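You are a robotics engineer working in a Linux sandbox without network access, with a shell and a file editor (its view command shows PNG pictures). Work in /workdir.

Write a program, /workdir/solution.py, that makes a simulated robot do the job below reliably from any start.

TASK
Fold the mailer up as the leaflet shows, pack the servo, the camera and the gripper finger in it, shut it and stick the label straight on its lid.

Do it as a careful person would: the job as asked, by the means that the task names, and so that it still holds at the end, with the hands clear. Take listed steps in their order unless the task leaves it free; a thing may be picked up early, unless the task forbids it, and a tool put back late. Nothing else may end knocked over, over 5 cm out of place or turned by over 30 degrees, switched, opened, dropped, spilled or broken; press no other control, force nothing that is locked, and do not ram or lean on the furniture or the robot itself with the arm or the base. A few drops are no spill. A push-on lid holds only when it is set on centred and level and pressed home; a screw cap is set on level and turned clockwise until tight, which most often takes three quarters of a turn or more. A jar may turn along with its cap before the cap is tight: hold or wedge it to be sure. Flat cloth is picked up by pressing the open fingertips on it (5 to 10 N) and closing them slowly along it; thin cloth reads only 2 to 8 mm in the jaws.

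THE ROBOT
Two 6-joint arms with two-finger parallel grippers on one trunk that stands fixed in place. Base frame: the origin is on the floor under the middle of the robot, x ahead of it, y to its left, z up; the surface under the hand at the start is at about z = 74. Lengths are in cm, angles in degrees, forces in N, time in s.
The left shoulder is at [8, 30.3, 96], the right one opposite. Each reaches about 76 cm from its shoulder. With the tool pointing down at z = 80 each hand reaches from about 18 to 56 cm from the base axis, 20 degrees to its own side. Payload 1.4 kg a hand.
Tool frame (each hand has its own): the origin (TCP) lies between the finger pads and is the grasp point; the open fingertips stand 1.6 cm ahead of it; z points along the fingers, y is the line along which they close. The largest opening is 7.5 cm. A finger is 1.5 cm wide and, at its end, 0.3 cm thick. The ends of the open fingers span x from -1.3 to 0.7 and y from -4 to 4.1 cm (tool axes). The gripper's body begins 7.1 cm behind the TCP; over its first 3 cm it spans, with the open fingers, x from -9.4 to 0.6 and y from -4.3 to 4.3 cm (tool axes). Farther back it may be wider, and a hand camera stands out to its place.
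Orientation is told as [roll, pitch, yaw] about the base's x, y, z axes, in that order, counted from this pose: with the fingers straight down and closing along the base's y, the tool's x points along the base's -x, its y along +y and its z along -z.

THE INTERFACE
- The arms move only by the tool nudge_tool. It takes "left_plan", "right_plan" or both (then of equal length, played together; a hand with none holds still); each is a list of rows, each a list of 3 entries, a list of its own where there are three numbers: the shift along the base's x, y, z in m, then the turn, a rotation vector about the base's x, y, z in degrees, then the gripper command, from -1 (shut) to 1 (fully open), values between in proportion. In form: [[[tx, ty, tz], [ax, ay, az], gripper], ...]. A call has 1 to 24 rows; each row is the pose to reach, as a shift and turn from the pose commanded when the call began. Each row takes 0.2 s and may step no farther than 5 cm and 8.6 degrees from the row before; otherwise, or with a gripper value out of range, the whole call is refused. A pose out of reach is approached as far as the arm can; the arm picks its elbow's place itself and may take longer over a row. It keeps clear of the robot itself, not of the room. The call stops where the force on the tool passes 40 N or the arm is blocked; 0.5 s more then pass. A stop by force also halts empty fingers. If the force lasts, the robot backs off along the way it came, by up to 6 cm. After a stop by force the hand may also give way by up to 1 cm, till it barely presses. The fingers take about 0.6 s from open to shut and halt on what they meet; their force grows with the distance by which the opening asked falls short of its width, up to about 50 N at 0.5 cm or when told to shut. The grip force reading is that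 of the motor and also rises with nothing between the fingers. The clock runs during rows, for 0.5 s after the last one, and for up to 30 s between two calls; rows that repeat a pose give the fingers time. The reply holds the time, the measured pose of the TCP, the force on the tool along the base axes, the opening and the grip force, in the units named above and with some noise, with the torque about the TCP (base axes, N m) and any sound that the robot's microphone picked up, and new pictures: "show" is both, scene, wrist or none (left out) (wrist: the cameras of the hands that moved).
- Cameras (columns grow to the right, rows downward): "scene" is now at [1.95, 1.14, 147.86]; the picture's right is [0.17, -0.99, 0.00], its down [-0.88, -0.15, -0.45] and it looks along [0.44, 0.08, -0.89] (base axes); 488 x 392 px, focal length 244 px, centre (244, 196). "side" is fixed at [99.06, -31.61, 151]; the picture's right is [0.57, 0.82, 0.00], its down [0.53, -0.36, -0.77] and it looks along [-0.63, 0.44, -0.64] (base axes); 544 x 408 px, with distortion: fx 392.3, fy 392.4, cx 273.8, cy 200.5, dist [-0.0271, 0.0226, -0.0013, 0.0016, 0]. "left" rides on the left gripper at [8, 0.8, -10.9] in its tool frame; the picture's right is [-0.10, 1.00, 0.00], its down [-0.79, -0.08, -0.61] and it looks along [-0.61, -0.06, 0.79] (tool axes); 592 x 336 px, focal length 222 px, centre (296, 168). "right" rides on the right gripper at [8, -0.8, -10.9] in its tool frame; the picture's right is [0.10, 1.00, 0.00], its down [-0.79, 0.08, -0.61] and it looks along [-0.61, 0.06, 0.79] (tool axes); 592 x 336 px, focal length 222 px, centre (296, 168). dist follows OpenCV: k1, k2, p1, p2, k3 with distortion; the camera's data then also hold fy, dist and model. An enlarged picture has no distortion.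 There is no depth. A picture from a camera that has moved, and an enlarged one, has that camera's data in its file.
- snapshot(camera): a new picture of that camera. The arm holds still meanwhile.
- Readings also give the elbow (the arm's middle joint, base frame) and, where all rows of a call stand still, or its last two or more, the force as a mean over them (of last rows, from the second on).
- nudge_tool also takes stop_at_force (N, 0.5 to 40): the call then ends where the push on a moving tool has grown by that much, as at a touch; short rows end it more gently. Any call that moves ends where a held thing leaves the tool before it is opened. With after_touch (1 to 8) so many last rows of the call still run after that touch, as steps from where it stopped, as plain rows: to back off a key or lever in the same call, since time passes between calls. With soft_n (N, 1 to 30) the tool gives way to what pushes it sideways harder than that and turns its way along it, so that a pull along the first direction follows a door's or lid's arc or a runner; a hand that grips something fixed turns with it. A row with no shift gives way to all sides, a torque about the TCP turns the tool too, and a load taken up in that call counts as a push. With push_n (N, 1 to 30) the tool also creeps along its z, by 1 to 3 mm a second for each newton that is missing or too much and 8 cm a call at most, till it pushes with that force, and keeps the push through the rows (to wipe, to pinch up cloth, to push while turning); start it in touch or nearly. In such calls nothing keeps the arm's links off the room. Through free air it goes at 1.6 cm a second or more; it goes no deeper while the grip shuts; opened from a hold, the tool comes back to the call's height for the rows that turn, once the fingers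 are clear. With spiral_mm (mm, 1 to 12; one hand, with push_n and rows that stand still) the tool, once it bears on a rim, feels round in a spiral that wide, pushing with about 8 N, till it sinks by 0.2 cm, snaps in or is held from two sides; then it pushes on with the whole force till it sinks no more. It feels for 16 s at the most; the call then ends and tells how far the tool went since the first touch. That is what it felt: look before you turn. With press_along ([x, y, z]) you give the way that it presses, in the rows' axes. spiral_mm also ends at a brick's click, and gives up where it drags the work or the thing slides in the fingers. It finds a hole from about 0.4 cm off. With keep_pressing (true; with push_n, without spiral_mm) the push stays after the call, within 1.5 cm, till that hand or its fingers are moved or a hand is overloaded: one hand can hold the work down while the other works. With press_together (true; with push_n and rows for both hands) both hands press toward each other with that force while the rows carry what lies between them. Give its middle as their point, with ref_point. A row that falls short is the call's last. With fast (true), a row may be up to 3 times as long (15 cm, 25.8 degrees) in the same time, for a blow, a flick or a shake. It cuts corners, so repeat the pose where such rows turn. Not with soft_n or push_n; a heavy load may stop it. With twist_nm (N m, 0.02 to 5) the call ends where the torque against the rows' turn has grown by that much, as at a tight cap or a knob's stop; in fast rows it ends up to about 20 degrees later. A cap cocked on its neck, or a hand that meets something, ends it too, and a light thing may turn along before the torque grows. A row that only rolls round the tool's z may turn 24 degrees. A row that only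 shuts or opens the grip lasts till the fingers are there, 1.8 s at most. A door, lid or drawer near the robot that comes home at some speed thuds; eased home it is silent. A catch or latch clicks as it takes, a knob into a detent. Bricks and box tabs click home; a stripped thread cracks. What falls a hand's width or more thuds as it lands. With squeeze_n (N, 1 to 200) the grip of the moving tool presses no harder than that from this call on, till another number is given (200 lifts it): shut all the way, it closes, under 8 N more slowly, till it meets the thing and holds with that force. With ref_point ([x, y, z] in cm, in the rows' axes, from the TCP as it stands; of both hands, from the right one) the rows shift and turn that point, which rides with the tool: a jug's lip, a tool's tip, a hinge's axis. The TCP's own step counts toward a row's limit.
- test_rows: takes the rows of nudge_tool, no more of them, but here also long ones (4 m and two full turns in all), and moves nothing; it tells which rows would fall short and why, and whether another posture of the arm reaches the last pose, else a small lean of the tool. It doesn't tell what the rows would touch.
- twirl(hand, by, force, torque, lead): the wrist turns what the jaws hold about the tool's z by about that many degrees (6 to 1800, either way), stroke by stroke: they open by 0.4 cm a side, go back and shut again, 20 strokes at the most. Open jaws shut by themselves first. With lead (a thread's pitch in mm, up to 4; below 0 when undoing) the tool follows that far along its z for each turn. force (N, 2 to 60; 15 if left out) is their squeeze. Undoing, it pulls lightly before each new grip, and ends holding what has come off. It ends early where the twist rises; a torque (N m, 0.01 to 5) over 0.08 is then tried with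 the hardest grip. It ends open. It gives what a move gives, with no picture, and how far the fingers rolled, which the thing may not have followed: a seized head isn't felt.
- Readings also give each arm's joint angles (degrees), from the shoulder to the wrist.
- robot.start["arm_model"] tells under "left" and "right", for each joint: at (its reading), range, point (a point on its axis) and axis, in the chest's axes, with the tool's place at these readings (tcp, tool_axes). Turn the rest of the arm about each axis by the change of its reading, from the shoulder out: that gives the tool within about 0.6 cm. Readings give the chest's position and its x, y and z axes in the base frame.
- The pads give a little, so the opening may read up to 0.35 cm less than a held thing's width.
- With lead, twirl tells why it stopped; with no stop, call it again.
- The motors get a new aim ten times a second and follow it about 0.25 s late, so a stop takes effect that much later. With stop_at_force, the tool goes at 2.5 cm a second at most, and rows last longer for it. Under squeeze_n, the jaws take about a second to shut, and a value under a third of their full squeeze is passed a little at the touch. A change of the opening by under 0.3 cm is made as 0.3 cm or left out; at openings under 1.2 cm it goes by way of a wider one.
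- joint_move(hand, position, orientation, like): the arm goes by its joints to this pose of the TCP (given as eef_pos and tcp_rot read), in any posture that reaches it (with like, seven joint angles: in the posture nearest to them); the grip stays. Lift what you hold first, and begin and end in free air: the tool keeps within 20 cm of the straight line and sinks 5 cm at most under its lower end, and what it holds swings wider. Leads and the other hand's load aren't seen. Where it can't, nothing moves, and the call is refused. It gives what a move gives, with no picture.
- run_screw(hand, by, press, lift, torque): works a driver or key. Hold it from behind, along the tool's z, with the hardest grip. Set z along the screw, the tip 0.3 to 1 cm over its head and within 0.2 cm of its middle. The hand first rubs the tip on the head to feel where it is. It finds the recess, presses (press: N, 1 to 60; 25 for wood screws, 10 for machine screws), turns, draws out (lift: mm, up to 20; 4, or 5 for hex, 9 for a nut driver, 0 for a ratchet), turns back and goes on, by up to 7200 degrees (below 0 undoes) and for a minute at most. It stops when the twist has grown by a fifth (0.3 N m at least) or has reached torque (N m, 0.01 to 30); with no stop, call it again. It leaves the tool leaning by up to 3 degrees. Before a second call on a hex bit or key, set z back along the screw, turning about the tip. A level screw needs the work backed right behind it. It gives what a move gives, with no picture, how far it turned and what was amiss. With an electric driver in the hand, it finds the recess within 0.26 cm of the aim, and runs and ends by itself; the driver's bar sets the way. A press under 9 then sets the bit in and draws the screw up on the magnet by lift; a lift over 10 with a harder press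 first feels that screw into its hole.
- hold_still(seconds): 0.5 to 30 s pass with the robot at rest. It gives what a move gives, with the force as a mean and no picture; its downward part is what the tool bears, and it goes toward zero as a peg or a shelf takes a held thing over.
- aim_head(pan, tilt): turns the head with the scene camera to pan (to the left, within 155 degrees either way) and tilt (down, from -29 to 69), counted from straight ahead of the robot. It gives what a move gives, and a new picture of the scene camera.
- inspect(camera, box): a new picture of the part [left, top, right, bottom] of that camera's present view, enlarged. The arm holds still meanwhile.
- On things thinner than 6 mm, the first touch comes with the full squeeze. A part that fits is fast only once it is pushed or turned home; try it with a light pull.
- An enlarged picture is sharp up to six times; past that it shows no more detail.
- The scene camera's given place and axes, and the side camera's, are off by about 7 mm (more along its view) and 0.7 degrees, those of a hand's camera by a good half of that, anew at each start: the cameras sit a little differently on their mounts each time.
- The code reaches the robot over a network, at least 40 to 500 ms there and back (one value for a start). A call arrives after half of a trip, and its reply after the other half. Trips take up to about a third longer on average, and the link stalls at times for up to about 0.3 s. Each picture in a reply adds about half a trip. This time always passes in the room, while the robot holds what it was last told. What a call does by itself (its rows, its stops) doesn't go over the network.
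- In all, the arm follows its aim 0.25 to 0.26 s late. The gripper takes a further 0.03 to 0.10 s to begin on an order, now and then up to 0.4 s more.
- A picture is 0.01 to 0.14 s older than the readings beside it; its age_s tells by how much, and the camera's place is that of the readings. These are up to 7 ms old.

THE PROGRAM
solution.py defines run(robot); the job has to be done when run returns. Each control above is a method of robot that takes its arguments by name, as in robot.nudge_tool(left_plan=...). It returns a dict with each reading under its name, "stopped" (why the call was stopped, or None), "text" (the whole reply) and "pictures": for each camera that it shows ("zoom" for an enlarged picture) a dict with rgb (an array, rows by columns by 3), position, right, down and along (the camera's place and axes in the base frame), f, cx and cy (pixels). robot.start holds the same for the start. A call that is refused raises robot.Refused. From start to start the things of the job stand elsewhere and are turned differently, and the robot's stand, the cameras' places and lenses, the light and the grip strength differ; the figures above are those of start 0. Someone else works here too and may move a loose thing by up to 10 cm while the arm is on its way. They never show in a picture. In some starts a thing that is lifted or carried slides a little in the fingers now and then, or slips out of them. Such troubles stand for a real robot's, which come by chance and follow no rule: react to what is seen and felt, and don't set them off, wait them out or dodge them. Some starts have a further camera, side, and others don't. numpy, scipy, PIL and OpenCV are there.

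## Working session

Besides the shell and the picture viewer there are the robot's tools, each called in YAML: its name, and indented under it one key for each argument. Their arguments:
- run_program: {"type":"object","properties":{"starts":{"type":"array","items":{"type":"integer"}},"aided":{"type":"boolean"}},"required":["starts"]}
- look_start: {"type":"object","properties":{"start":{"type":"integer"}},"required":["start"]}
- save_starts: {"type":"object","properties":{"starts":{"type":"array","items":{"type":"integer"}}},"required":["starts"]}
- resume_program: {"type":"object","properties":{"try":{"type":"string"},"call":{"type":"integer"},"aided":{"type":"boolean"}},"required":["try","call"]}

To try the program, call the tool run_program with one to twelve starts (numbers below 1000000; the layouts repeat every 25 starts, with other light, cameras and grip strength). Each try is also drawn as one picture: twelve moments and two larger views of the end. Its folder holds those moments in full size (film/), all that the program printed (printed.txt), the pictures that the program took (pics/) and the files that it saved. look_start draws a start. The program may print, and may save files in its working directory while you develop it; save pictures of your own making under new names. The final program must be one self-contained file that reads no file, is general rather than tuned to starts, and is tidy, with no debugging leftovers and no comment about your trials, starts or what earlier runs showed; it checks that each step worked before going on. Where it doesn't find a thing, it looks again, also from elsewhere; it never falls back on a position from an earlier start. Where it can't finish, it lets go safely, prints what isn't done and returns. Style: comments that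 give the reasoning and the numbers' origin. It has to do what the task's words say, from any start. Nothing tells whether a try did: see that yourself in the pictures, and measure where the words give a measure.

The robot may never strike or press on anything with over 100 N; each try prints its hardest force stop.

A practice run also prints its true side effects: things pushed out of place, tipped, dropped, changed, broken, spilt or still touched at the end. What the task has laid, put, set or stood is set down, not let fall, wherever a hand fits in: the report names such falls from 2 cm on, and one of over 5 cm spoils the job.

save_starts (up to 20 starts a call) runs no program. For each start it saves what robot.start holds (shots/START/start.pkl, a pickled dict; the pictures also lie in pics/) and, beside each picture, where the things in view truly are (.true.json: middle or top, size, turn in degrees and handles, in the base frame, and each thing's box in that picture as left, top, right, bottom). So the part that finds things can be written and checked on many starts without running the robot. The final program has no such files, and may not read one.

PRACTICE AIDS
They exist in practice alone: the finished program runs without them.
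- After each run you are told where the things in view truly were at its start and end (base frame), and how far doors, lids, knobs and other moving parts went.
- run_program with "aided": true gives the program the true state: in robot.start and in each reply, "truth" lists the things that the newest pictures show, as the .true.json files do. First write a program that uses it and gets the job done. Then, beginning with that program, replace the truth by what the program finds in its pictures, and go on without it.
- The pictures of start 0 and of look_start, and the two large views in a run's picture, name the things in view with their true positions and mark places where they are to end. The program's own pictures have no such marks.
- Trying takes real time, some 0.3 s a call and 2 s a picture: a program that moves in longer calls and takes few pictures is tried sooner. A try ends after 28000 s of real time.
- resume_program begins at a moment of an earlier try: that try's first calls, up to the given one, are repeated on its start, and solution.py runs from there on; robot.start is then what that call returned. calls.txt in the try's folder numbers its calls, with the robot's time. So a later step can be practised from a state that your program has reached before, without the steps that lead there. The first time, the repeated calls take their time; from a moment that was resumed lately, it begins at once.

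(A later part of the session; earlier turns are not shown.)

```bash
cd /workdir/src; cat p5*.py
```

```text
# ---------------------------------------------------------------- folding

# A crease springs back to a little over half of the angle that it was bent by, and takes
# 2 to 4 N at a panel's edge. The pushes below are these forces along the panel's arc.
PALM = vec(0.6, 0, -7.1)    # where the gripper's body meets the root of the fingers


def each(part, value):
    return {f'{h} {part}': value for h in HANDS}


class Folder(Dragger):
    """Folds the blank into an open box."""

    def pinch(self, hand, goal, least=0.1):
        """Shuts the fingers and checks that there is card between them; card reads 0.2."""
        self.go(**{hand: goal}, hold=2)
        self.check_grip(hand, least)

    def check_grip(self, hand, least=0.1):
        if self.arms.gap(hand) < least:
            raise Failed(f'the {hand} hand has no card between its fingers')

    def check_bent(self, least, *names):
        for name in names:
            if self.folds[name] < least:
                raise Failed(f'the {name} stands at only {self.folds[name]:.0f} degrees')

    def check_follows(self, *hands, most=2.2):
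        for hand in hands:
            if norm(self.arms.miss(hand)) > most:
                raise Failed(f'the {hand} hand is held up')

    def against(self, hand, path, holder, **how):
        """The other hand holds the mailer, and leans against most of the push, or its soft arm would give way."""
        self.go(**{hand: path, OTHER[hand]: [holder.but(push=holder.push - 0.8 * a.push * [1, 1, 0]) for a in path]}, **how)

    def on_floor(self, hand, v, z=CARD, push=0):
        return self.at([SIDE[hand] * 2.5, v, z], lean(hand, 30), 0, [0, 0, -push])

    def side_of_finger(self, hand, u, v, z, push=(0, 0), gap=2, out=8):
        """The inner finger's tip at u to this hand's side, pushing (inward, upward)."""
        s = SIDE[hand]
        # Beyond 42 cm from the shoulder the hand leans, since a stretched arm follows badly.
        near = np.clip(2.2 * (norm(self.from_shoulder(hand, apply(self.M, [s * 14, v, 0]))) - 42), 0, 20)
        R = lean(hand, out, near)
        return self.at([s * u, v, z + 0.6 * sin(near)], R, gap, [-s * push[0], 0, push[1]],
                       vec(0, s * np.sign(R[0, 1]) * gap / 2, 1.6))

    def bend_inner_walls(self):
        """Squeezes the blank between its two ends, so that friction lifts them, and bends them to 40 degrees.

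        No finger gets under flat card. While both ends are held the blank is set on its place.
        """
        def edge(h, u, z, push=(0, 0)):
            return self.side_of_finger(h, u, 0, z, push)

        def arc(angle):
            across = min(3.5, angle / 8)
            push = 11 * cos(angle) + across * sin(angle), -11 * sin(angle) + across * cos(angle)
            return 17 + 6.6 * cos(angle), 6.8 * sin(angle), push

        def lift(move):
            move([(25.4, 1.2)])
            move([(25.4, 0, (0, -2.5))], step=0.4)
            move([(23.9, 0, (2, -2.5)), (23.6, 0, (11, -2))], step=0.5, ramp=1.5)
            move(map(arc, range(3, 22, 3)), step=0.5)
            if move is squeeze:
                self.M = self.work
                move([arc(21)], step=1, swing=2)
            move(map(arc, (24, 27, 30, 34, 38, 42, 46, 50)), step=0.5)
            move([(22.3, 4.6, (2, 0)), (25.4, 4)], step=1)

        def alone(waypoints, **how):
            self.against(hand, [edge(hand, *w) for w in waypoints], self.on_floor(other, 0, push=press), **how)

        squeeze = partial(self.both, edge)
        loose = each('inner', (0, 60))
        self.approach(lambda: {h: [edge(h, 25.4, 12), edge(h, 25.4, 3)] for h in HANDS}, loose, step=4.5)
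        if max(self.folds[name] for name in loose) < 8:
            lift(squeeze)
            self.folds.update(each('inner', 22))
            self.look(loose)
        # Squeezed in a row, one wall bends more than the other: so each is finished while the blank is held.
        for hand, other in OTHER.items():
            name = f'{hand} inner'
            press = 20 if self.folds[name] < 9 else 9
            self.go(**{hand: [edge(hand, 25.4, 10), edge(hand, 25.4, 10), edge(hand, 25.4, 1.5)],
                       other: [edge(other, 22, 11), self.on_floor(other, 0, 9), self.on_floor(other, 0, 1.5)]}, step=4.5)
            self.go(**{other: [self.on_floor(other, 0, push=2), self.on_floor(other, 0, push=press)]}, step=0.6, ramp=3)
            if self.folds[name] < 9:
                lift(alone)
            alone([(25.4, 0.4), (23.6, 0.5, (1.5, 0)), (22.6, 2.4, (2.5, 0.5)), (20.6, 3.8, (3, 0.5)),
                   (18.6, 4.4, (3, 0)), (17.4, 4.5, (3, 0))], step=1, hold=1)
            alone([(20.5, 4.4, (1.5, 0)), (23, 4), (25, 5)], step=1.5)
            self.folds[name] = 40
            self.go(**{hand: edge(hand, 25, 10), other: [self.on_floor(other, 0), self.on_floor(other, 0, 10)]}, ramp=5)
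        self.look(loose)
        self.check_bent(26, *loose)

    def raise_front_wall(self):
        """The left hand presses the floor down; the right one lifts the front wall and bends it far over."""
        def holder(z=CARD, push=0):
            return self.on_floor('left', 3, z, push)

        def edge(v, z, push=(0, 0), gap=2):
            R = lean('right', 0, 7, 90)
            return self.at([2.2, v, z], R, gap, [0, *push], vec(0, -np.sign(R[1, 1]) * gap / 2, 1.6))

        def arc(angle):
            return edge(-6.15 - 6.65 * cos(angle), 6.8 * sin(angle),
                        (np.interp(angle, [0, 15, 25], [14, 14, 11]), np.interp(angle, [0, 10, 20], [-1, 0.5, 1])))

        def behind(angle, push):
            normal = vec(0, sin(angle), cos(angle))
            point = vec(np.interp(angle, [60, 110], [2.2, 4.5]), -6.15 - 5.6 * cos(angle), 0.14 + 5.6 * sin(angle))
            R = lean('right', np.interp(angle, [60, 110], [0, 25]), np.interp(angle, [60, 150], [7, 3]), 90)
            return self.at(point - 0.45 * normal, R, 0, push * normal)

        def against(path, **how):
            self.against('right', path, holder(push=20), **how)

        loose = {'front': (0, 90)}
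        self.approach(lambda: dict(left=[holder(10)], right=[edge(-13, 12)]), loose)
        if self.folds['front'] < 60:
            self.go(left=holder(1.5), right=[edge(-14.2, 8), edge(-14.2, 1.2)])
            self.go(left=[holder(push=2), holder(push=20)], right=edge(-14.2, 0, (0, -2.5)), step=0.5, ramp=3)
            if self.folds['front'] < 15:
                against([edge(-13, 0, (2, -2.5)), edge(-12.8, 0, (14, -2))], step=0.5, ramp=1.5)
                against([arc(a) for a in range(3, 25, 3)], step=0.5)
                against([edge(-12.8, 2.2, (1, 0)), edge(-14.2, 2)], step=1, ramp=3)
            # The wall now stands a centimetre off the table, and the fingers take it lower down.
            against([edge(-13.8, 2, gap=0), edge(-13.7, 0, (0, -1), 0)], step=1)
            against([edge(-13, 0, (3, -1), 0), edge(-12.7, 0.9, (5, 0.5), 0), edge(-11.7, 2.5, (4.5, 1.5), 0),
                     edge(-10.4, 3.8, (4, 1.5), 0)], step=0.7)
            against([behind(a, np.interp(a, [65, 135, 150], [3.3, 4.5, 9])) for a in (65, 90, 115, 135, 148)],
                    step=1.2, hold=2)
            against([behind(a, f) for a, f in ((135, 3), (110, 1.5), (85, 0), (65, 0))], step=2)
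            self.folds['front'] = 78
        self.go(right=self.at([9, -10, 12], lean('right', 20, 5, 90), 0), left=[holder(), holder(10)], ramp=5)
        self.look(loose)
        self.check_bent(60, 'front')
        self.folds['front'] = 78

    def fold_front_ear(self, hand):
        """The other hand holds the front wall while this one swings its ear round against it."""
        other, s, name = OTHER[hand], SIDE[hand], f'{hand} front ear'
        tilt = 90 - 79

        def clamp(gap, push=(0, 0, 0)):
            point = vec(-s * 6, -6.15 - 5.3 * sin(tilt), 0.14 + 5.3 * cos(tilt))
            return self.at(point, lean(other, 22, tilt, 90), gap, push, TCP)

        def behind(angle, push=0, off=0.9):
            wall = self.M @ about(vec(0, -6.15, 0.14), U, tilt)
            along, normal = vec(s * cos(angle), sin(angle), 0), vec(-s * sin(angle), cos(angle), 0)
            R = lean(hand, np.interp(angle, [0, 90, 170], [32, 30, 20]), np.interp(angle, [0, 90, 160], [0, -5, -10]),
                     np.interp(angle, [60, 140], [90, 0]))
            return aim(wall, vec(s * 9.49, -6.15, 3.6) + 4 * along - off * normal, R, 0, push * normal)

        def against(path, **how):
            self.against(hand, path, clamp(0, [0, 0, -13]), **how)

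        self.approach(lambda: {other: [clamp(4.5).but(back=7)], hand: [behind(-3, off=2.2).but(back=10)]})
        self.go(**{other: clamp(4.5)})
        self.pinch(other, clamp(0))
        # Meanwhile the box goes back to where the hands reach all of it, with 3 cm of table before it.
        self.M = flat(max(38.5, self.edge + 9.2), self.work[1, 3], -90)
        self.go(**{other: clamp(0), hand: behind(-3, off=2.2).but(back=10)}, step=1.2, swing=2, hold=1)
        self.go(**{other: clamp(0, -13 * Z)}, ramp=3, trim=0.6)
        self.look()
        against([behind(-3, off=2.2).but(back=7), behind(-3, off=2.2)])
        against([behind(a, np.interp(a, [-3, 12, 170], [0, 2, 2.5])) for a in range(0, 169, 12)], step=1.5, hold=2)
        self.check_follows(hand)
        against([behind(a, f) for a, f in ((165, 2), (150, 1.5), (135, 1), (120, 0.6), (105, 0), (90, 0))], step=2)
        self.folds[name] = 92
        self.go(**{hand: [behind(90, off=1.4), behind(90, off=1.4).but(back=9)], other: clamp(0)}, ramp=4)
        self.go(**{other: clamp(2.5)}, hold=1)
        self.go(**{other: clamp(2.5).but(back=7)})

    def fold_back_ears(self):
        """Lifts both back ears by friction, then gets under them and lays them over on the back wall."""
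        def edge(h, u, z, push=(0, 0), gap=2, out=8):
            return self.side_of_finger(h, u, 9, z, push, gap, out)

        def arc(angle):
            push = np.interp(angle, [0, 15, 25, 40], [7.5, 7.5, 5.5, 3.5]), np.interp(angle, [0, 6, 30], [-1, 0.3, 0.5])
            return 9.49 + 5.6 * cos(angle), 5.8 * sin(angle), push

        def behind(angle, push):
            return (9.49 + 4.3 * cos(angle) + 0.5 * sin(angle), 0.14 + 4.3 * sin(angle) - 0.5 * cos(angle),
                    (push * sin(angle), push * cos(angle)), 0, np.interp(angle, [45, 110], [8, 20]))

        loose = each('back ear', (0, 110))
        self.both(lambda h: self.at([SIDE[h] * 18, -2, 14], lean(h, 12, 0, 30), 2), [()], step=4.5, swing=8)
        self.approach(lambda: {h: [edge(h, 17, 11)] for h in HANDS}, loose)
        if min(self.folds[name] for name in loose) < 70:
            self.both(edge, [(16.6, 1.2)])
            self.both(edge, [(16.6, 0, (0, -2.5))], step=0.4)
            self.both(edge, [(15.3, 0, (2, -2.5)), (15.1, 0, (7.5, -2))], step=0.5, ramp=1.5)
            self.both(edge, map(arc, (3, 6, 9, 12, 15, 18, 21, 25, 30, 35, 40)), step=0.5)
            self.both(edge, [(15, 3.5, (0.5, 0)), (17, 3)], step=1)
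            self.both(edge, [(16.5, 3, (0, 0), 0), (16.3, 0.3, (0, 0), 0)], step=1.5)
            self.both(edge, [(15, 0.4, (1.5, 0), 0), (14.4, 1.3, (2, 0.3), 0), (13.3, 2.4, (1.8, 0.5), 0),
                             (11.8, 3.6, (1.8, 0.4), 0)], step=0.7)
            self.both(edge, [behind(a, 2 + (a - 90) / 160) for a in (90, 110, 130, 150, 162, 172)], step=1, hold=2)
            self.both(edge, [behind(a, f) for a, f in ((160, 2), (140, 1.3), (120, 0.7), (100, 0), (80, 0))]
                      + [(13, 11, (0, 0), 0), (20, 12, (0, 0), 0)], step=2)
            self.folds.update(each('back ear', 90))
            self.look(loose)
        self.check_bent(70, *loose)

    def back_ear(self, hand, wall, attitude, gap, push=0):
        """Astride a back ear, with the back wall at the angle `wall`; at attitude 90 along the wall's normal."""
        frame = self.M @ about(vec(0, 6.15, 0.14), U, wall)
        return aim(frame, [SIDE[hand] * 9.45, 9.5, 4.3], lean(hand, 0, attitude - 90), gap, tip=TCP).but(push=-push * Z)

    def raise_back_wall(self):
        """Raises the back wall by its ears, the right hand halfway and the left one fully; the left holds on."""
        def take(hand, wall, attitude):
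            self.go(**{hand: self.back_ear(hand, wall, attitude, 3.5)})
            self.pinch(hand, self.back_ear(hand, wall, attitude, 0))

        def hover(hand, wall, attitude):
            return self.back_ear(hand, wall, attitude + 8, 3.5).but(back=5)

        aside = {h: self.at([SIDE[h] * 19, -3, 14], lean(h, 15, 15), 3.5) for h in HANDS}
        self.go(**aside, step=4)
        self.look({'back': (0, 70)})
        if self.folds['back'] < 25:
            start, half = self.folds['back'], 42
            # Farther from the robot, the hand must lean to reach.
            attitude = 90 + np.clip(2.5 * (self.M[0, 3] - 39) + 0.6 * self.M[1, 3], 0, 14)
            self.approach(lambda: dict(right=hover('right', start, attitude)))
            take('right', start, attitude)
            self.go(right=[self.back_ear('right', a, attitude, 0, 4) for a in np.linspace(start, half, 6)[1:]], step=1.5)
            self.folds['back'] = half
            self.go(left=hover('left', half, 47))
            take('left', half, 47)
            self.go(right=self.back_ear('right', half, attitude, 3), left=self.back_ear('left', half, 47, 0, 4), hold=1)
            self.go(right=[self.back_ear('right', half, 70, 3.5).but(back=6), aside['right']])
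        else:
            half = self.folds['back']
            self.go(left=hover('left', half, 47))
            take('left', half, 47)
        self.go(left=[self.back_ear('left', a, 47, 0, 5) for a in np.linspace(half, 92, 6)[1:]], step=1.5)
        self.go(left=self.back_ear('left', 92, 47, 0, 12), ramp=3)
        self.folds['back'] = 90
        self.check_grip('left')

    def raise_side_wall(self, hand):
        """Pulls an outer wall up by its inner wall; let go, it rests at about 40 degrees."""
        s = SIDE[hand]

        def inner(wall, slope, gap, push=0, beyond=0):
            radius = 3.9 + beyond
            R = lean(hand, 90 - slope)
            R = turn(R[:, 1] * np.sign(R[0, 1]), 30) @ R
            point = s * (9.83 + 7.4 * cos(wall) + radius * cos(slope)), -1.5, 0.15 + 7.4 * sin(wall) + radius * sin(slope)
            return self.at(point, R, gap, [-s * push * sin(wall), 0, push * cos(wall)])

        # The lower finger comes down 2 cm beyond the inner wall's edge, and then goes under it.
        outward = s * self.M[:3, 0]
        self.approach(lambda: {hand: inner(0, 65, 5, beyond=7).but(2.5 * outward)}, {f'{hand} wall': (0, 50)})
        if self.folds[f'{hand} wall'] < 22:
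            self.go(**{hand: [inner(0, 60, 5).but(3 * outward), inner(0, 58, 5, beyond=-0.8)]}, step=2)
            self.pinch(hand, inner(0, 62, 0, beyond=-0.5))
            self.go(**{hand: [inner(w, a, 0, 2.5, -0.5) for w, a in ((20, 70), (45, 82), (62, 92), (76, 100))]},
                    step=1.5)
            self.go(**{hand: inner(79, 106, 0, 3.5, -0.5)}, hold=2, trim=1)
            self.check_grip(hand)
            self.go(**{hand: inner(48, 85, 0)}, step=1.5)
            self.go(**{hand: inner(48, 85, 3)})
            self.folds.update({f'{hand} wall': 38, f'{hand} inner': 39})
        self.go(**{hand: inner(48, 85, 3, beyond=5)})

    def roll_inner_wall(self, hand):
        """One finger pushes the outer wall up while the other rolls the inner wall over the ears."""
        s = SIDE[hand]

        def tips(inside, outside, push=(0, 0), v=2.8, near=45):
            span, middle = np.subtract(outside, inside), np.add(outside, inside) / 2
            R = lean(hand, -heading(span))
            R = turn(R[:, 1] * np.sign(R[0, 1]), near) @ R
            return self.at([s * middle[0], v, middle[1]], R, min(7.5, norm(span)), [-s * push[0], 0, push[1]])

        def rolled(angle, outside, push):
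            return tips((9.5 + 4.3 * cos(angle) + 0.2 * sin(angle), 6.9 + 4.3 * sin(angle) - 0.2 * cos(angle)),
                        outside, push)

        self.go(**{hand: [tips((19.5, 16), (22, 15.5), v=1, near=35), tips((19.5, 8), (22, 7.3))]})
        self.go(**{hand: [tips((15.8, 7.8), (20.5, 5), (0.5, 0)), tips((12.7, 8.4), (17.6, 4.6), (1, 0.5)),
                          tips((10.8, 9.3), (15.9, 5.7), (1.5, 0.7))]}, step=1.5)
        self.folds.update({f'{hand} wall': 80, f'{hand} inner': 60})
        self.go(**{hand: tips((9, 9.4), (14.2, 5.7), (2, -0.5))}, step=1.5)
        self.go(**{hand: tips((6.8, 9.2), (11.6, 5.4), (2.5, -1))}, step=1.5)
        for waypoint in ((160, (10.4, 4.6), (3, -2)), (180, (10, 4.2), (3, -3)), (200, (10, 3.8), (3, -3)),
                         (220, (10, 3.3), (3, -3)), (240, (10, 3), (2.5, -4)), (255, (10, 2.8), (2, -4))):
            self.go(**{hand: rolled(*waypoint)}, step=1, hold=1)
            self.check_follows(hand)
        self.folds.update({f'{hand} wall': 90, f'{hand} rim': 90, f'{hand} inner': 90})

    def seat_inner_wall(self, hand):
        """The palm presses the wall's top down, with the fingers shut on it, till the tabs click home."""
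        s = SIDE[hand]

        def palm(z, gap, push, near=54):
            return self.at([s * 9.5, -3.2, z], lean(hand, 0, near), gap, [-s, 0, -push], PALM)

        self.arms.heard = ''
        self.go(**{hand: palm(7.3, 1.7, 10, 52)}, step=0.5, hold=1)
        # The squeeze levers the ears down. Rocking makes the fingers slide, so that the card slips down between them.
        # At the click the wall's top is still some degrees high, so one more round follows.
        for squeeze in (13, 13, 13, 13, 13, 13, 13, 20, 20, 8, 8, 30, 13, 8, 13, 13):
            clicked = 'click' in self.arms.heard
            with suppress(Stopped):
                self.go(**{hand: [palm(7.1, 0, 25, near) for near in (54, 48, 60, 48, 60, 54)]}, swing=3, ramp=3,
                        options=dict(squeeze_n=squeeze))
            if clicked:
                break
        with suppress(Stopped):
            self.go(**{hand: palm(7.1, 1.5, 23)}, hold=4, ramp=3)
        self.go(**{hand: palm(7.5, 2.5, 0)}, ramp=5, options=dict(squeeze_n=200))
        if 'click' not in self.arms.heard:
            raise Failed(f'the {hand} wall\'s tabs did not click home')
        self.folds.update({'front': 90, f'{hand} front ear': 90, f'{hand} back ear': 90})

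    def side_wall(self, hand, gap, push=0, z=4.5, v=-1):
        return self.at([SIDE[hand] * 9.5, v, z], lean(hand, 0, 25), gap, [0, 0, -push], TCP)

    def change_holder(self):
        """The right hand takes over holding the box, by the wall that it has just locked."""
        self.go(right=self.side_wall('right', 2.5))
        self.pinch('right', self.side_wall('right', 0), 0.6)
        self.go(right=self.side_wall('right', 0, 10), left=self.back_ear('left', 92, 47, 0), ramp=4)
        self.go(left=self.back_ear('left', 92, 47, 2.5), hold=1)
        self.go(left=[self.arms.aim['left'].but(shift=6.5 * Z), self.at([-20, -3, 14], lean('left', 15, 25), 3.5)])

    def hold_right_wall(self):
        if self.arms.aim['right'].gap > 0:
            self.approach(lambda: dict(right=self.side_wall('right', 3.5, z=11, v=-4)))
            self.go(right=self.side_wall('right', 3.5))
            self.pinch('right', self.side_wall('right', 0), 0.6)
            self.go(right=self.side_wall('right', 0, 10), ramp=4)

    def box_place(self):
        """The lid is shut best a little farther from the robot than the walls are folded."""
        return flat(44, np.clip(self.M[1, 3], -1, 2), -90)

    def slide_box(self):
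        """Both hands, astride the side walls, slide the box to its place."""
        self.go(left=self.side_wall('left', 2.5), right=self.side_wall('right', 0), ramp=4)
        self.pinch('left', self.side_wall('left', 0), 0.6)
        self.check_grip('right', 0.6)
        self.M = self.box_place()
        self.both(self.side_wall, [(0,)], step=1.2, swing=2)
        self.both(self.side_wall, [(0,)], trim=0.8, hold=1)
        self.both(self.side_wall, [(3,)], hold=1)
        self.both(self.side_wall, [(3, 0, 12, -4.5)])

    def centre_box(self):
        """Looks at the open box, and slides it back if it has been moved."""
        self.park()
        self.look()
        if max(np.divide(apart(self.M, self.box_place()), (3, 6))) > 1:
            self.approach(lambda: {h: self.side_wall(h, 3.5, z=12, v=-4.5) for h in HANDS}, step=4.5, swing=8)
            self.both(self.side_wall, [(3.5,)])
            self.slide_box()
            self.park()
            self.look()
```

```bash
cd /workdir/src; cat p3.py p4.py
```

```text
# ---------------------------------------------------------------- looking and keeping clear

ROOM = Chart((0, -80), (100, 80), 0.5)
AHEAD = flat(39, 0, -90)     # the mailer's frame when it lies straight before the robot
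PLATE = 15.5                 # the robot's own base plate reaches this far ahead, and this high


def hand_points(gap):
    """Points on a hand's fingers, body, camera and wrist, in the tool's frame."""
    points = [(x, s * (gap / 2 + np.interp(z, [-7.1, 1.6], [1.8, 0.3])), z)
              for s in (-1, 1) for z in np.arange(1.6, -7.1, -1)
              for x in np.linspace(np.interp(z, [-4.5, -3.4, 1.6], [-9.4, -5, -0.6]), 0.65, 5)]
    points += itertools.product(np.linspace(-9.4, 0.6, 5), (-4.3, 0, 4.3), (-7.1, -10.1))
    points += itertools.product((6.3, 10.3), (-2.9, 2.9), (-10.5, -14.5))
    points += itertools.product((-7.9, -0.9), (-3.5, 3.5), (-15, -20))
    return np.array(points)


def footprint(frame, outlines, margin=0):
    """The cells of ROOM under outlines that are given in `frame`."""
    image = np.zeros(ROOM.shape, np.uint8)
    for outline in outlines:
        paint(image, ROOM.pixel(apply(frame, raised(outline, 0))))
    return grown(image, round(margin / ROOM.cell)) > 0


class Bench:
    """The robot at its table: where things are, and where a hand may go."""

    def __init__(self, robot):
        self.arms = Arms(robot)
        self.mount = {camera: np.eye(4) for camera in HANDS + ('scene',)}
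        self.overview = None             # the scene camera's last whole picture
        self.M, self.folds = None, {}    # the mailer's frame and how far its creases are bent
        self.spares = {}                 # the frames of the spares
        self.label = None                # the label's frame on its feeder
        self.edge = None                 # x of the table's front edge
        self.fixtures = np.zeros(ROOM.shape)

    def at(self, *arguments, **more):
        return aim(self.M, *arguments, **more)

    def go(self, **paths):
        return self.arms.go(**paths)

    def both(self, make, waypoints, **how):
        waypoints = list(waypoints)
        return self.go(**{h: [make(h, *w) for w in waypoints] for h in HANDS}, **how)

    def park(self, *hands, gap=0):
        """Out of the scene camera's sight of the table."""
        self.go(**{h: aim(AHEAD, [SIDE[h] * 38, -14, 26], lean(h, 0, 8, 10), gap) for h in hands or HANDS},
                step=4.5, swing=8)

    def view(self, camera, picture):
        view = View(picture)
        view.T = view.given @ self.mount[camera]
        if camera in HANDS:
            view.T = self.arms.correction(camera) @ view.T
        return view

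    def snap(self, camera):
        return self.view(camera, self.arms.call('snapshot', camera=camera)['pictures'][camera])

    def turn_head(self, pan, tilt):
        self.overview = self.view('scene', self.arms.call('aim_head', pan=pan, tilt=tilt)['pictures']['scene'])

    def zoom(self, points, margin):
        """An enlarged picture of the scene camera with `margin` cm around these points."""
        view, points = self.overview, np.atleast_2d(points)
        pixels = view.project(points, view.given @ self.mount['scene'])
        size = np.array(view.red.shape[::-1])
        spare = margin * view.f / norm(points.mean(0) - view.T[:3, 3])
        low, high = pixels.min(0) - spare, pixels.max(0) + spare
        span = size * np.clip(((high - low) / size).max(), 1 / 6, 1)
        corner = np.clip((low + high - span) / 2, 0, size - span)
        box_in_view = np.r_[corner, corner + span].astype(int).tolist()
        return self.view('scene', self.arms.call('inspect', camera='scene', box=box_in_view)['pictures']['zoom'])

    def mailer_view(self):
        return self.zoom(carried(folded(self.M, self.folds), EDGE_PANEL, EDGE_POINT), 7)

    def look(self, loose=None):
        """Measures the mailer's place and the creases in `loose` (name: lowest, highest angle).

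        Tells whether the mailer lies elsewhere than was thought.
        """
        loose = loose or {}
        view = self.mailer_view()
        seeds = [self.M]
        for reach in (13, 30):
            score, rough = spot_mailer(view, self.M, self.folds, range(-32, 33, 4), reach)
            if score > 0.5 and max(np.divide(apart(rough, self.M), (1.2, 5))) > 1:
                seeds.append(rough)
            fits = [fit_mailer(view, M, likeliest_folds(view, M, self.folds, loose), loose) for M in seeds]
            M, folds, count = max(fits, key=lambda fit: fit[2])
            if count >= 30:
                moved = max(np.divide(apart(M, self.M), (0.7, 3))) > 1
                self.M, self.folds = M, folds
                return moved
            view = self.snap('scene')
        raise Failed('the mailer is not where it was')

    def approach(self, make, loose=None, **how):
        """Goes to the hovering aims that `make` gives, and follows if the mailer was moved meanwhile."""
        for _ in range(3):
            self.go(**make(), **how)
            if not self.look(loose):
                return

    def find_blank(self):
        """Looks for the flat blank, turning the head if it is not in plain sight."""
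        for pan, tilt in ((0, 62), (-20, 58), (20, 58)):
            self.turn_head(pan, tilt)
            score, self.M = spot_mailer(self.overview, flat(45, 0, 0), {}, range(0, 360, 4), 35)
            if score > 1:
                view = self.mailer_view()
                self.M, _, count = fit_mailer(view, self.M, {}, reaches=(16, 8, 4, 2.5))
                if count >= 40:
                    return view
        raise Failed('the mailer is not to be seen')

    def calibrate(self, station=None, touches=()):
        """Learns where hands and cameras truly are from pictures of the flat blank, taken around `station`."""
        # Five poses near those of the work that differ in every joint: u, v, z, out, near, roll.
        poses = ((20, -6, 16, 0, 0, 25), (18, 0, 13, 14, 0, 90), (23, 6, 19, -8, 15, 105),
                 (15, -3, 14, 25, 28, 35), (23, 0, 20, -8, 0, 60))
        self.park(gap=7.5)
        self.find_blank()
        if station is None:
            # The hands keep to the blank's side of the table, but clear of the leaflet and the feeder.
            station = flat(39, np.clip(self.M[1, 3], -4, 4), -90)
        shots = []
        for u, v, z, *attitude in poses:
            reply = self.go(**{h: aim(station, [SIDE[h] * u, v, z], lean(h, *attitude), 7.5) for h in HANDS},
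                            step=4.5, swing=8, hold=1, options=dict(show='wrist'))
            shots += [(h, self.arms.angles(h), self.arms.read(h), self.arms.gap(h), View(reply['pictures'][h]))
                      for h in HANDS]
        before = self.M
        self.park()
        scene = self.find_blank()
        if max(np.divide(apart(before, self.M), (0.4, 1.5))) > 1:
            raise Failed('the mailer was moved while the cameras measured it')
        chains, mount, M, counts = fit_robot(self.arms.model, scene, shots, touches, self.M)
        if min(sum(counts[1::2]), sum(counts[2::2])) < 150:
            raise Failed('the hands\' cameras do not agree on the mailer\'s outline')
        self.arms.chain, self.mount, self.M = chains, mount, flat(*place(M))
        self.overview.T = self.overview.given @ mount['scene']
        for h in HANDS:
            self.arms.aim[h] = Aim(self.arms.true(h), 0)

    def find_spare(self, name, around=None):
        """Looks for a spare with the scene camera, then with the left hand's from several places."""
        areas = [(around - 14, around + 14)] if around is not None else []
        areas += [(vec(16, y - 32), vec(68, y + 32)) for y in (31, -10)]
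        found = []
        for low, high in areas:
            found.append(spot_spare(self.zoom(raised([low, high], TABLE), 0), name, low, high))
            if found[-1][0] > SURE:
                break
        for y in (40, 15, -10) if max(score for score, _ in found) <= SURE else ():
            self.go(left=aim(flat(42, y, -90), [0, 0, 27], lean('left', 0, -8), 0), step=4.5, swing=8)
            found.append(spot_spare(self.snap('left'), name, (16, y - 25), (68, y + 25)))
            if found[-1][0] > SURE:
                break
        score, frame = max(found, key=lambda f: f[0])
        if score < LIKELY:
            raise Failed(f'the {name} is not to be seen')
        self.spares[name] = frame

    def find_label(self):
        for attempt in range(3):
            score, frame = spot_label(self.snap('scene'), (15, -70), (80, 20))
            if score > 1.3:
                self.label, share = fit_label(self.zoom(frame[:3, 3], 10), frame, 0.003)
                if share > 0.5:
                    return
            self.park('right')
            self.turn_head(-12 * (attempt + 1), 62)
        raise Failed('the label is not to be seen')

    def survey(self):
        """Finds the spares, the label, the table's front edge and all that stands fixed on it."""
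        view = self.overview
        colour = view.from_above(ROOM)
        table = cv2.morphologyEx(colour['table'].astype(np.uint8), cv2.MORPH_OPEN, np.ones((5, 5)))
        self.edge = np.percentile([row.argmax() for row in table if row.any()], 30) * ROOM.cell
        other = ~colour['table'] & ~footprint(self.M, OUTLINES, 1.5)
        for name in SPARES:
            self.find_spare(name)
            other &= ~footprint(self.spares[name], [disc(0, 0, 6.5)])
        self.find_label()
        feeder = np.vstack([apply(self.label, raised(FEEDER, z)) for z in (0, TABLE - LABEL_LEVEL)])
        hidden = view.on_level(view.project(feeder), TABLE)[:, :2].astype(np.float32)
        other &= ~footprint(np.eye(4), [cv2.convexHull(hidden)[:, 0]], 2.5)
        self.raise_fixtures(cv2.morphologyEx(other.astype(np.uint8), cv2.MORPH_OPEN, np.ones((7, 7))))

    def raise_fixtures(self, solid):
        """Takes all that is not table to rise from its near edge as the leaflet does, by 1.35 in 1."""
        for i in range(1, ROOM.shape[1]):
            self.fixtures[:, i] = solid[:, i] * (self.fixtures[:, i - 1] + 1.35 * ROOM.cell)
        self.fixtures[:, :int((self.edge + 2) / ROOM.cell)] = 0
        self.fixtures[:, :int(PLATE / ROOM.cell)] = PLATE

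    def heights(self, margin, spares=SPARES, mailer=True, slack=0):
        """How high things stand over each cell of ROOM: each widened by `margin`, the fixtures lowered by `slack`."""
        heights = np.maximum(self.fixtures - slack, (LABEL_LEVEL - TABLE) * footprint(self.label, [FEEDER, LABEL]))
        for name in spares:
            heights = np.maximum(heights, SPARE_HEIGHT * footprint(self.spares[name], SPARES[name]['outline']))
        for T, outline in zip(folded(self.M, self.folds), OUTLINES) if mailer else ():
            top = apply(T, raised(outline, 0))[:, 2].max() - TABLE
            if top > 1:
                heights = np.maximum(heights, top * footprint(T, [outline]))
        return grown(heights, round(margin / ROOM.cell))

    def from_shoulder(self, hand, point):
        return point[:2] - self.arms.chain[hand].point[0, :2]

    def reaches(self, hand, goal):
        """Whether the arm gets there from its usual posture with 6 degrees left in each joint."""
        chain = self.arms.chain[hand]
        start = aim(AHEAD, [SIDE[hand] * 22, 0, 10], lean(hand, 0, 10), 0).T
        q = chain.at
        for share in (0, 0.35, 0.7, 1):
            q, reached = chain.solve(between(start, goal.T, share), q, 25 if share == 1 else 5)
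        return reached and np.abs(q[:, None] - chain.range).min() > 6

    def fits(self, hand, goals, heights):
        """Whether the hand is clear of all things at these aims, and reaches them."""
        for goal in goals:
            points = apply(goal.T, hand_points(goal.gap))
            under = ROOM.at(heights, points)
            if (points[:, 2] - TABLE < np.where(under > 0, under + 0.3, -0.3)).any():
                return False
        return all(self.reaches(hand, goal) for goal in goals)


# ---------------------------------------------------------------- handling the spares

# Where each spare is packed: its u, and the ways to hold it as (turned about, lean, v of the
# fingertips). With these leans the wide side of the fingers just passes the back wall and
# their straight side the front wall, and each spare stays 2 cm clear of the tuck flap's way.
BERTHS = {'servo': (-4.8, [(0, 22, -1.2), (180, 29, -0.1), (0, 29, -0.2), (0, 16, -2), (180, 36, 1.4)]),
          'camera': (0.6, [(about_face, n, v) for n, v in ((22, -1.2), (29, -0.2), (16, -2)) for about_face in (0, 180)]),
          'gripper finger': (5.2, [(0, 20, -1.6), (0, 15, -2), (180, 39, 2.2)])}
OVER_WALL = 11       # the walls are 7.1 high, and a spare that tips in the fingers hangs 3.5 lower
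GRIP_LEVEL = 0.45    # of the fingertips over what the spare lies on


def grip_frame(name, frame, about_face):
    """A frame at the place to grip a spare, with v along its length."""
    return frame @ flat(*SPARES[name]['grips'][about_face // 180], about_face - 90, 0)


def over(frame, near, gap, z=0, v=0, push=0):
    """The left hand z above the grip at `frame`."""
    return aim(frame, [0, v, GRIP_LEVEL + z], lean('left', 0, near), gap, [0, 0, -push])


class Carrier(Bench):
    """Takes up spares with the left hand and sets them down."""

    held = None    # the spare in the left hand: its name, where it was gripped and the hand's lean

    def grips(self, name, frame, ways, slack=0):
        """Those of the ways (turned about, lean, ...) in which the hand gets at a spare at `frame`."""
        heights = self.heights(0.5, set(self.spares) - {name}, slack=slack)
        gap = SPARES[name]['width'] + 3.2
        for way in ways:
            G = grip_frame(name, frame, way[0])
            if self.fits('left', [over(G, way[1], gap), over(G, way[1], gap, 7)], heights):
                yield way

    def packing_grip(self, name, frame):
        return next(self.grips(name, frame, BERTHS[name][1]), None)

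    def take(self, name, way, wary=True):
        """Grips a spare and lifts it 3.5 cm; False if it lies elsewhere than was thought."""
        about_face, near = way[:2]
        width = SPARES[name]['width']

        def hover(z, gap=width + 3.2):
            return over(grip_frame(name, self.spares[name], about_face), near, gap, z)

        def still_there():
            was = self.spares[name]
            score, seen = spot_spare(self.snap('left'), name, was[:2, 3] - 9, was[:2, 3] + 9)
            if score > SURE and apart(seen, was)[0] < 2:
                # The hand's own camera tells the place better, the scene camera the direction.
                self.spares[name] = flat(*place(seen)[:2], place(was)[2])
            return not wary or score > 1.5 and apart(seen, was)[0] < 2

        self.go(left=[hover(13), hover(7)], step=4.5, swing=8, hold=1)
        if still_there():
            self.go(left=hover(2.8), hold=1)
            if still_there():
                self.go(left=hover(0), step=1, trim=0.8)
                self.go(left=hover(0, 0), hold=5, trim=0.3, options=dict(squeeze_n=30))
                if 1.2 < self.arms.gap('left') < width + 1:
                    self.held = name, grip_frame(name, self.spares[name], about_face), near
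                    self.carry(hover(3.5, 0), step=1.5)
                    return True
                self.go(left=hover(0), hold=2, options=dict(squeeze_n=200))
        self.go(left=hover(13))
        self.park('left')
        before = self.spares[name]
        self.find_spare(name, before[:2, 3])
        return wary and apart(before, self.spares[name])[0] < 1 and self.take(name, way, wary=False)

    def carry(self, path, **how):
        self.go(left=path, carrying=True, **how)
        if self.arms.gap('left') < 1.2:
            raise Dropped(f'the {self.held[0]} slipped out')

    def set_down(self, G, near):
        """Lowers what is held till it bears on the ground, lets go and rises."""
        self.carry(over(G, near, 0, 1.5), step=2)
        self.carry(over(G, near, 0, 0, push=3), step=0.5, trim=0.8, hold=1)
        gap = self.arms.gap('left') + 1.1
        self.go(left=over(G, near, gap), hold=2, trim=0.01, options=dict(squeeze_n=200))
        self.held = None
        self.go(left=over(G, near, gap, 3), step=1.5)
        return gap

    def put_back(self):
        """Returns a spare that is still in the hand to where it was taken."""
        if self.held and self.arms.gap('left') > 1.2:
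            _, G, near = self.held
            now = self.arms.aim['left']
            level = max(3.5, OVER_WALL * (norm(now.T[:2, 3] - self.M[:2, 3]) < 15))
            self.carry([now.but(max(0, TABLE + 2 + level - now.T[2, 3]) * Z), over(G, near, 0, level)])
            self.set_down(G, near)
        self.held = None

    def set_aside(self, name, keep_out):
        """Moves a spare to the nearest free place outside `keep_out` where it can be taken for packing."""
        taken = (self.heights(1.5, set(self.spares) - {name}) > 0) | keep_out | footprint(self.M, OUTLINES, 2)
        others = [frame[:3, 3] for other, frame in self.spares.items() if other != name]
        # Beyond y = 22 the hand stays clear of the wings of the upright lid.
        spots = [flat(x, y, yaw) for x in np.arange(max(self.edge + 6, 29), 60, 2) for y in range(22, 62, 2)
                 for yaw in (0, 30, -30) if min(norm(vec(x, y, TABLE) - p) for p in others) > 8]
        spots = [F for F in spots if not (taken & footprint(F, SPARES[name]['outline'], 0.5)).any()]
        spots.sort(key=lambda F: apart(F, self.spares[name])[0] + 0.2 * abs(place(F)[2]) + 0.5 * abs(F[0, 3] - 42))
        ways = [(about_face, near) for near in (20, 8, -5, 33, -17, -27, 41) for about_face in (0, 180)]
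        # Where a spare lies hard by the leaflet, the fingers may brush that.
        for way in itertools.chain(*(self.grips(name, self.spares[name], ways, slack) for slack in (0, 2, 4))):
            for spot in spots[:60]:
                spot = spot @ flat(0, 0, way[0], 0)
                if any(self.grips(name, spot, [way])) and self.packing_grip(name, spot):
                    if self.take(name, way):
                        G = grip_frame(name, spot, way[0])
                        self.carry(over(G, way[1], 0, 3.5), swing=8)
                        gap = self.set_down(G, way[1])
                        self.spares[name] = spot
                        self.go(left=over(G, way[1], gap, 12), step=4.5)
                    return
        raise Failed(f'there is no way to move the {name} aside')


# ---------------------------------------------------------------- laying the blank straight

HUB = vec(0, 4.5, 0)    # the blank needs the least room when it turns about this point


class Dragger(Carrier):
    """Slides the flat blank under two pressing fingertips to where both hands can fold it."""

    work = None

    def choose_work_place(self):
        """Straight before the robot, as far aside as the feeder and the leaflet demand.

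        The finger that lifts the front wall needs 15.5 cm of table before the floor's middle,
        and the hands reach 31 cm to each side when they lift the inner walls.
        """
        blocked = self.heights(0.5, (), mailer=False) > 0

        def cost(W):
            room = footprint(W, OUTLINES + [box(-31, 31, -2, 10), box(-27.5, 27.5, -14, 10)])
            return (room & blocked)[:, int(self.edge / ROOM.cell):].sum() + abs(W[1, 3] - np.clip(self.M[1, 3], -2, 2))

        self.work = min((flat(max(38.5, self.edge + 15.5), y, -90) for y in range(-4, 12)), key=cost)

    def route(self):
        """Frames from the blank to the work place, by the detour that passes things best."""
        blocked = self.heights(1.5, (), mailer=False) > 0
        spares = [footprint(frame, SPARES[name]['outline'], 1.5) for name, frame in self.spares.items()]
        start, end = apply(self.M, HUB), apply(self.work, HUB)
        twist = wrap(place(self.work)[2] - place(self.M)[2])
        routes = []
        for angle in (twist, twist - 360 * np.sign(twist)) if abs(twist) > 110 else (twist,):
            for detour in itertools.product(range(-9, 10, 3), range(-15, 16, 3), [0]):
                count = int(max(abs(angle) / 5, (norm(end - start) + 2 * norm(detour)) / 2, 2))
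                frames = []
                for share in np.linspace(0, 1, count + 1):
                    hub = start + share * (end - start) + np.array(detour) * min(1, 4 * share, 4 - 4 * share)
                    frames.append(flat(*hub[:2], place(self.M)[2] + share * angle) @ pose(-HUB))
                points = np.vstack([apply(F, EDGE_POINT[::2]) for F in frames[1:]])
                hubs = np.array([apply(F, HUB)[0] for F in frames])
                # The hub must stay well on the table and within the hands' reach.
                stray = np.clip(self.edge + 12 - hubs, 0, None).max() + np.clip(hubs - 54, 0, None).max()
                cost = (3 * ROOM.at(blocked, points).sum() + 12 * sum(ROOM.at(s, points).any() for s in spares)
                        + 20 * stray + 1.5 * norm(detour) + abs(angle) / 6)
                routes.append((cost, frames))
        return min(routes, key=lambda route: route[0])[1]

    def pressing(self, hand, frame, point, z=0, push=(0, 0, 0)):
        """Shut fingertips on a point of the blank, leaning toward the shoulder as the distance asks."""
        spot = apply(frame, point)
        away = self.from_shoulder(hand, spot)
        radial = flat(*spot[:2], heading(away) - 90)
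        tilt = np.clip(12 + 2.4 * (norm(away) - 46), 12, 39)
        return aim(radial, [0, 0, CARD + z], lean(hand, 0, tilt), 0, radial[:3, :3].T @ push)

    def holds(self, frames, heights):
        """Two points on the card, far apart, that the hands can follow through these frames."""
        middle = frames[len(frames) // 2]
        card = grown((~footprint(middle, OUTLINES, 0.5)).astype(np.uint8), 4) == 0
        hub = apply(middle, HUB)
        options = itertools.product((0, 4, 8), (13, 11, 9.5), (0, 20, -20, 40, -40))
        for pull, half, slant in sorted(options, key=lambda o: o[0] - 2 * o[1] + abs(o[2]) / 8):
            centre = hub + pull * unit(vec(36, 0, TABLE) - hub + 1e-3 * U)
            spots = {h: centre + SIDE[h] * half * vec(sin(slant), -cos(slant), 0) for h in HANDS}
            points = {h: apply(inv(middle), spot) for h, spot in spots.items()}
            goals = {h: [self.pressing(h, F, points[h]) for F in (frames[0], middle, frames[-1])] for h in HANDS}
            gaps = [cdist(apply(a.T, hand_points(0)), apply(b.T, hand_points(0))).min() for a, b in zip(*goals.values())]
            if (all(ROOM.at(card, spot) for spot in spots.values()) and min(gaps) > 4
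                    and all(goal.T[0, 3] > self.edge + 2 for h in HANDS for goal in goals[h])
                    and all(self.fits(h, goals[h], heights) for h in HANDS)):
                return points
        return None

    def stroke(self, route):
        """Drags the blank along the route, by up to 70 degrees."""
        heights = self.heights(1, mailer=False)
        count = max(i for i in range(len(route)) if abs(wrap(place(route[1])[2] - place(route[0])[2])) * i <= 70)
        while (points := self.holds(route[:count + 1], heights)) is None:
            count = int(count * 0.7)
            if not count:
                raise Failed('the hands find no hold on the blank')
        self.go(**{h: [self.pressing(h, self.M, points[h], z) for z in (13, 3)] for h in HANDS}, step=4.5, swing=8)
        before = self.M
        if not (self.look() and apart(before, self.M)[0] > 2):
            # 4 N on each finger grip the card; its drag on the table is about 0.6 of that.
            self.go(**{h: self.pressing(h, route[0], points[h], 0, -4 * Z) for h in HANDS}, step=0.8)
            paths = {h: [self.pressing(h, F, p, 0, 2.4 * unit(apply(F, p) - apply(last, p) + 1e-6) - 4 * Z)
                         for last, F in zip(route, route[1:count + 1])] for h, p in points.items()}
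            self.go(**paths, step=2.4, ramp=5, hold=1)
            self.M = route[count]
        self.go(**{h: [self.pressing(h, self.M, points[h], z) for z in (0.3, 11)] for h in HANDS}, step=4, ramp=5)

    def lay_straight(self):
        self.choose_work_place()
        zone = footprint(self.work, OUTLINES + [box(-29, 29, -2, 4)], 1.5)
        for _ in range(14):
            # What is left then is made up when both hands hold the blank by its inner walls.
            there = max(np.divide(apart(self.M, self.work), (3, 8))) < 1
            route = [self.M] if there else self.route()
            swept = np.any([zone] + [footprint(F, OUTLINES, 1) for F in route], 0)
            in_way = [n for n, F in self.spares.items() if (footprint(F, SPARES[n]['outline']) & swept).any()]
            if in_way:
                self.set_aside(max(in_way, key=lambda n: self.spares[n][1, 3]), swept)
            elif there:
                return
            else:
                self.stroke(route)
                self.look()
        raise Failed('the blank does not come to the work place')

    def calibrate_in_place(self):
        """Measures anew where the work is done; touching the blank tells the hands' height best."""
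        def finger(hand, u, v, z, push=0):
            return self.at([SIDE[hand] * u, v, CARD + z], lean(hand, 8), 0, [0, 0, -push])

        touches = []
        self.approach(lambda: {h: finger(h, 21, 0, 12) for h in HANDS}, step=4.5, swing=8)
        for spot in ((21, 0), (12.5, 1), (12, -9)):
            self.both(finger, [(*spot, 3), (*spot, 1.3)], step=4)
            self.both(finger, [(*spot, 0), (*spot, 0, 5)], step=0.5, hold=1)
            touches += [(h, self.arms.angles(h), self.arms.read(h)) for h in HANDS]
            self.both(finger, [(*spot, 0.3), (*spot, 3)], ramp=5)
        self.both(finger, [(16, -6, 13)], step=4.5)
        self.calibrate(self.work, touches)
```

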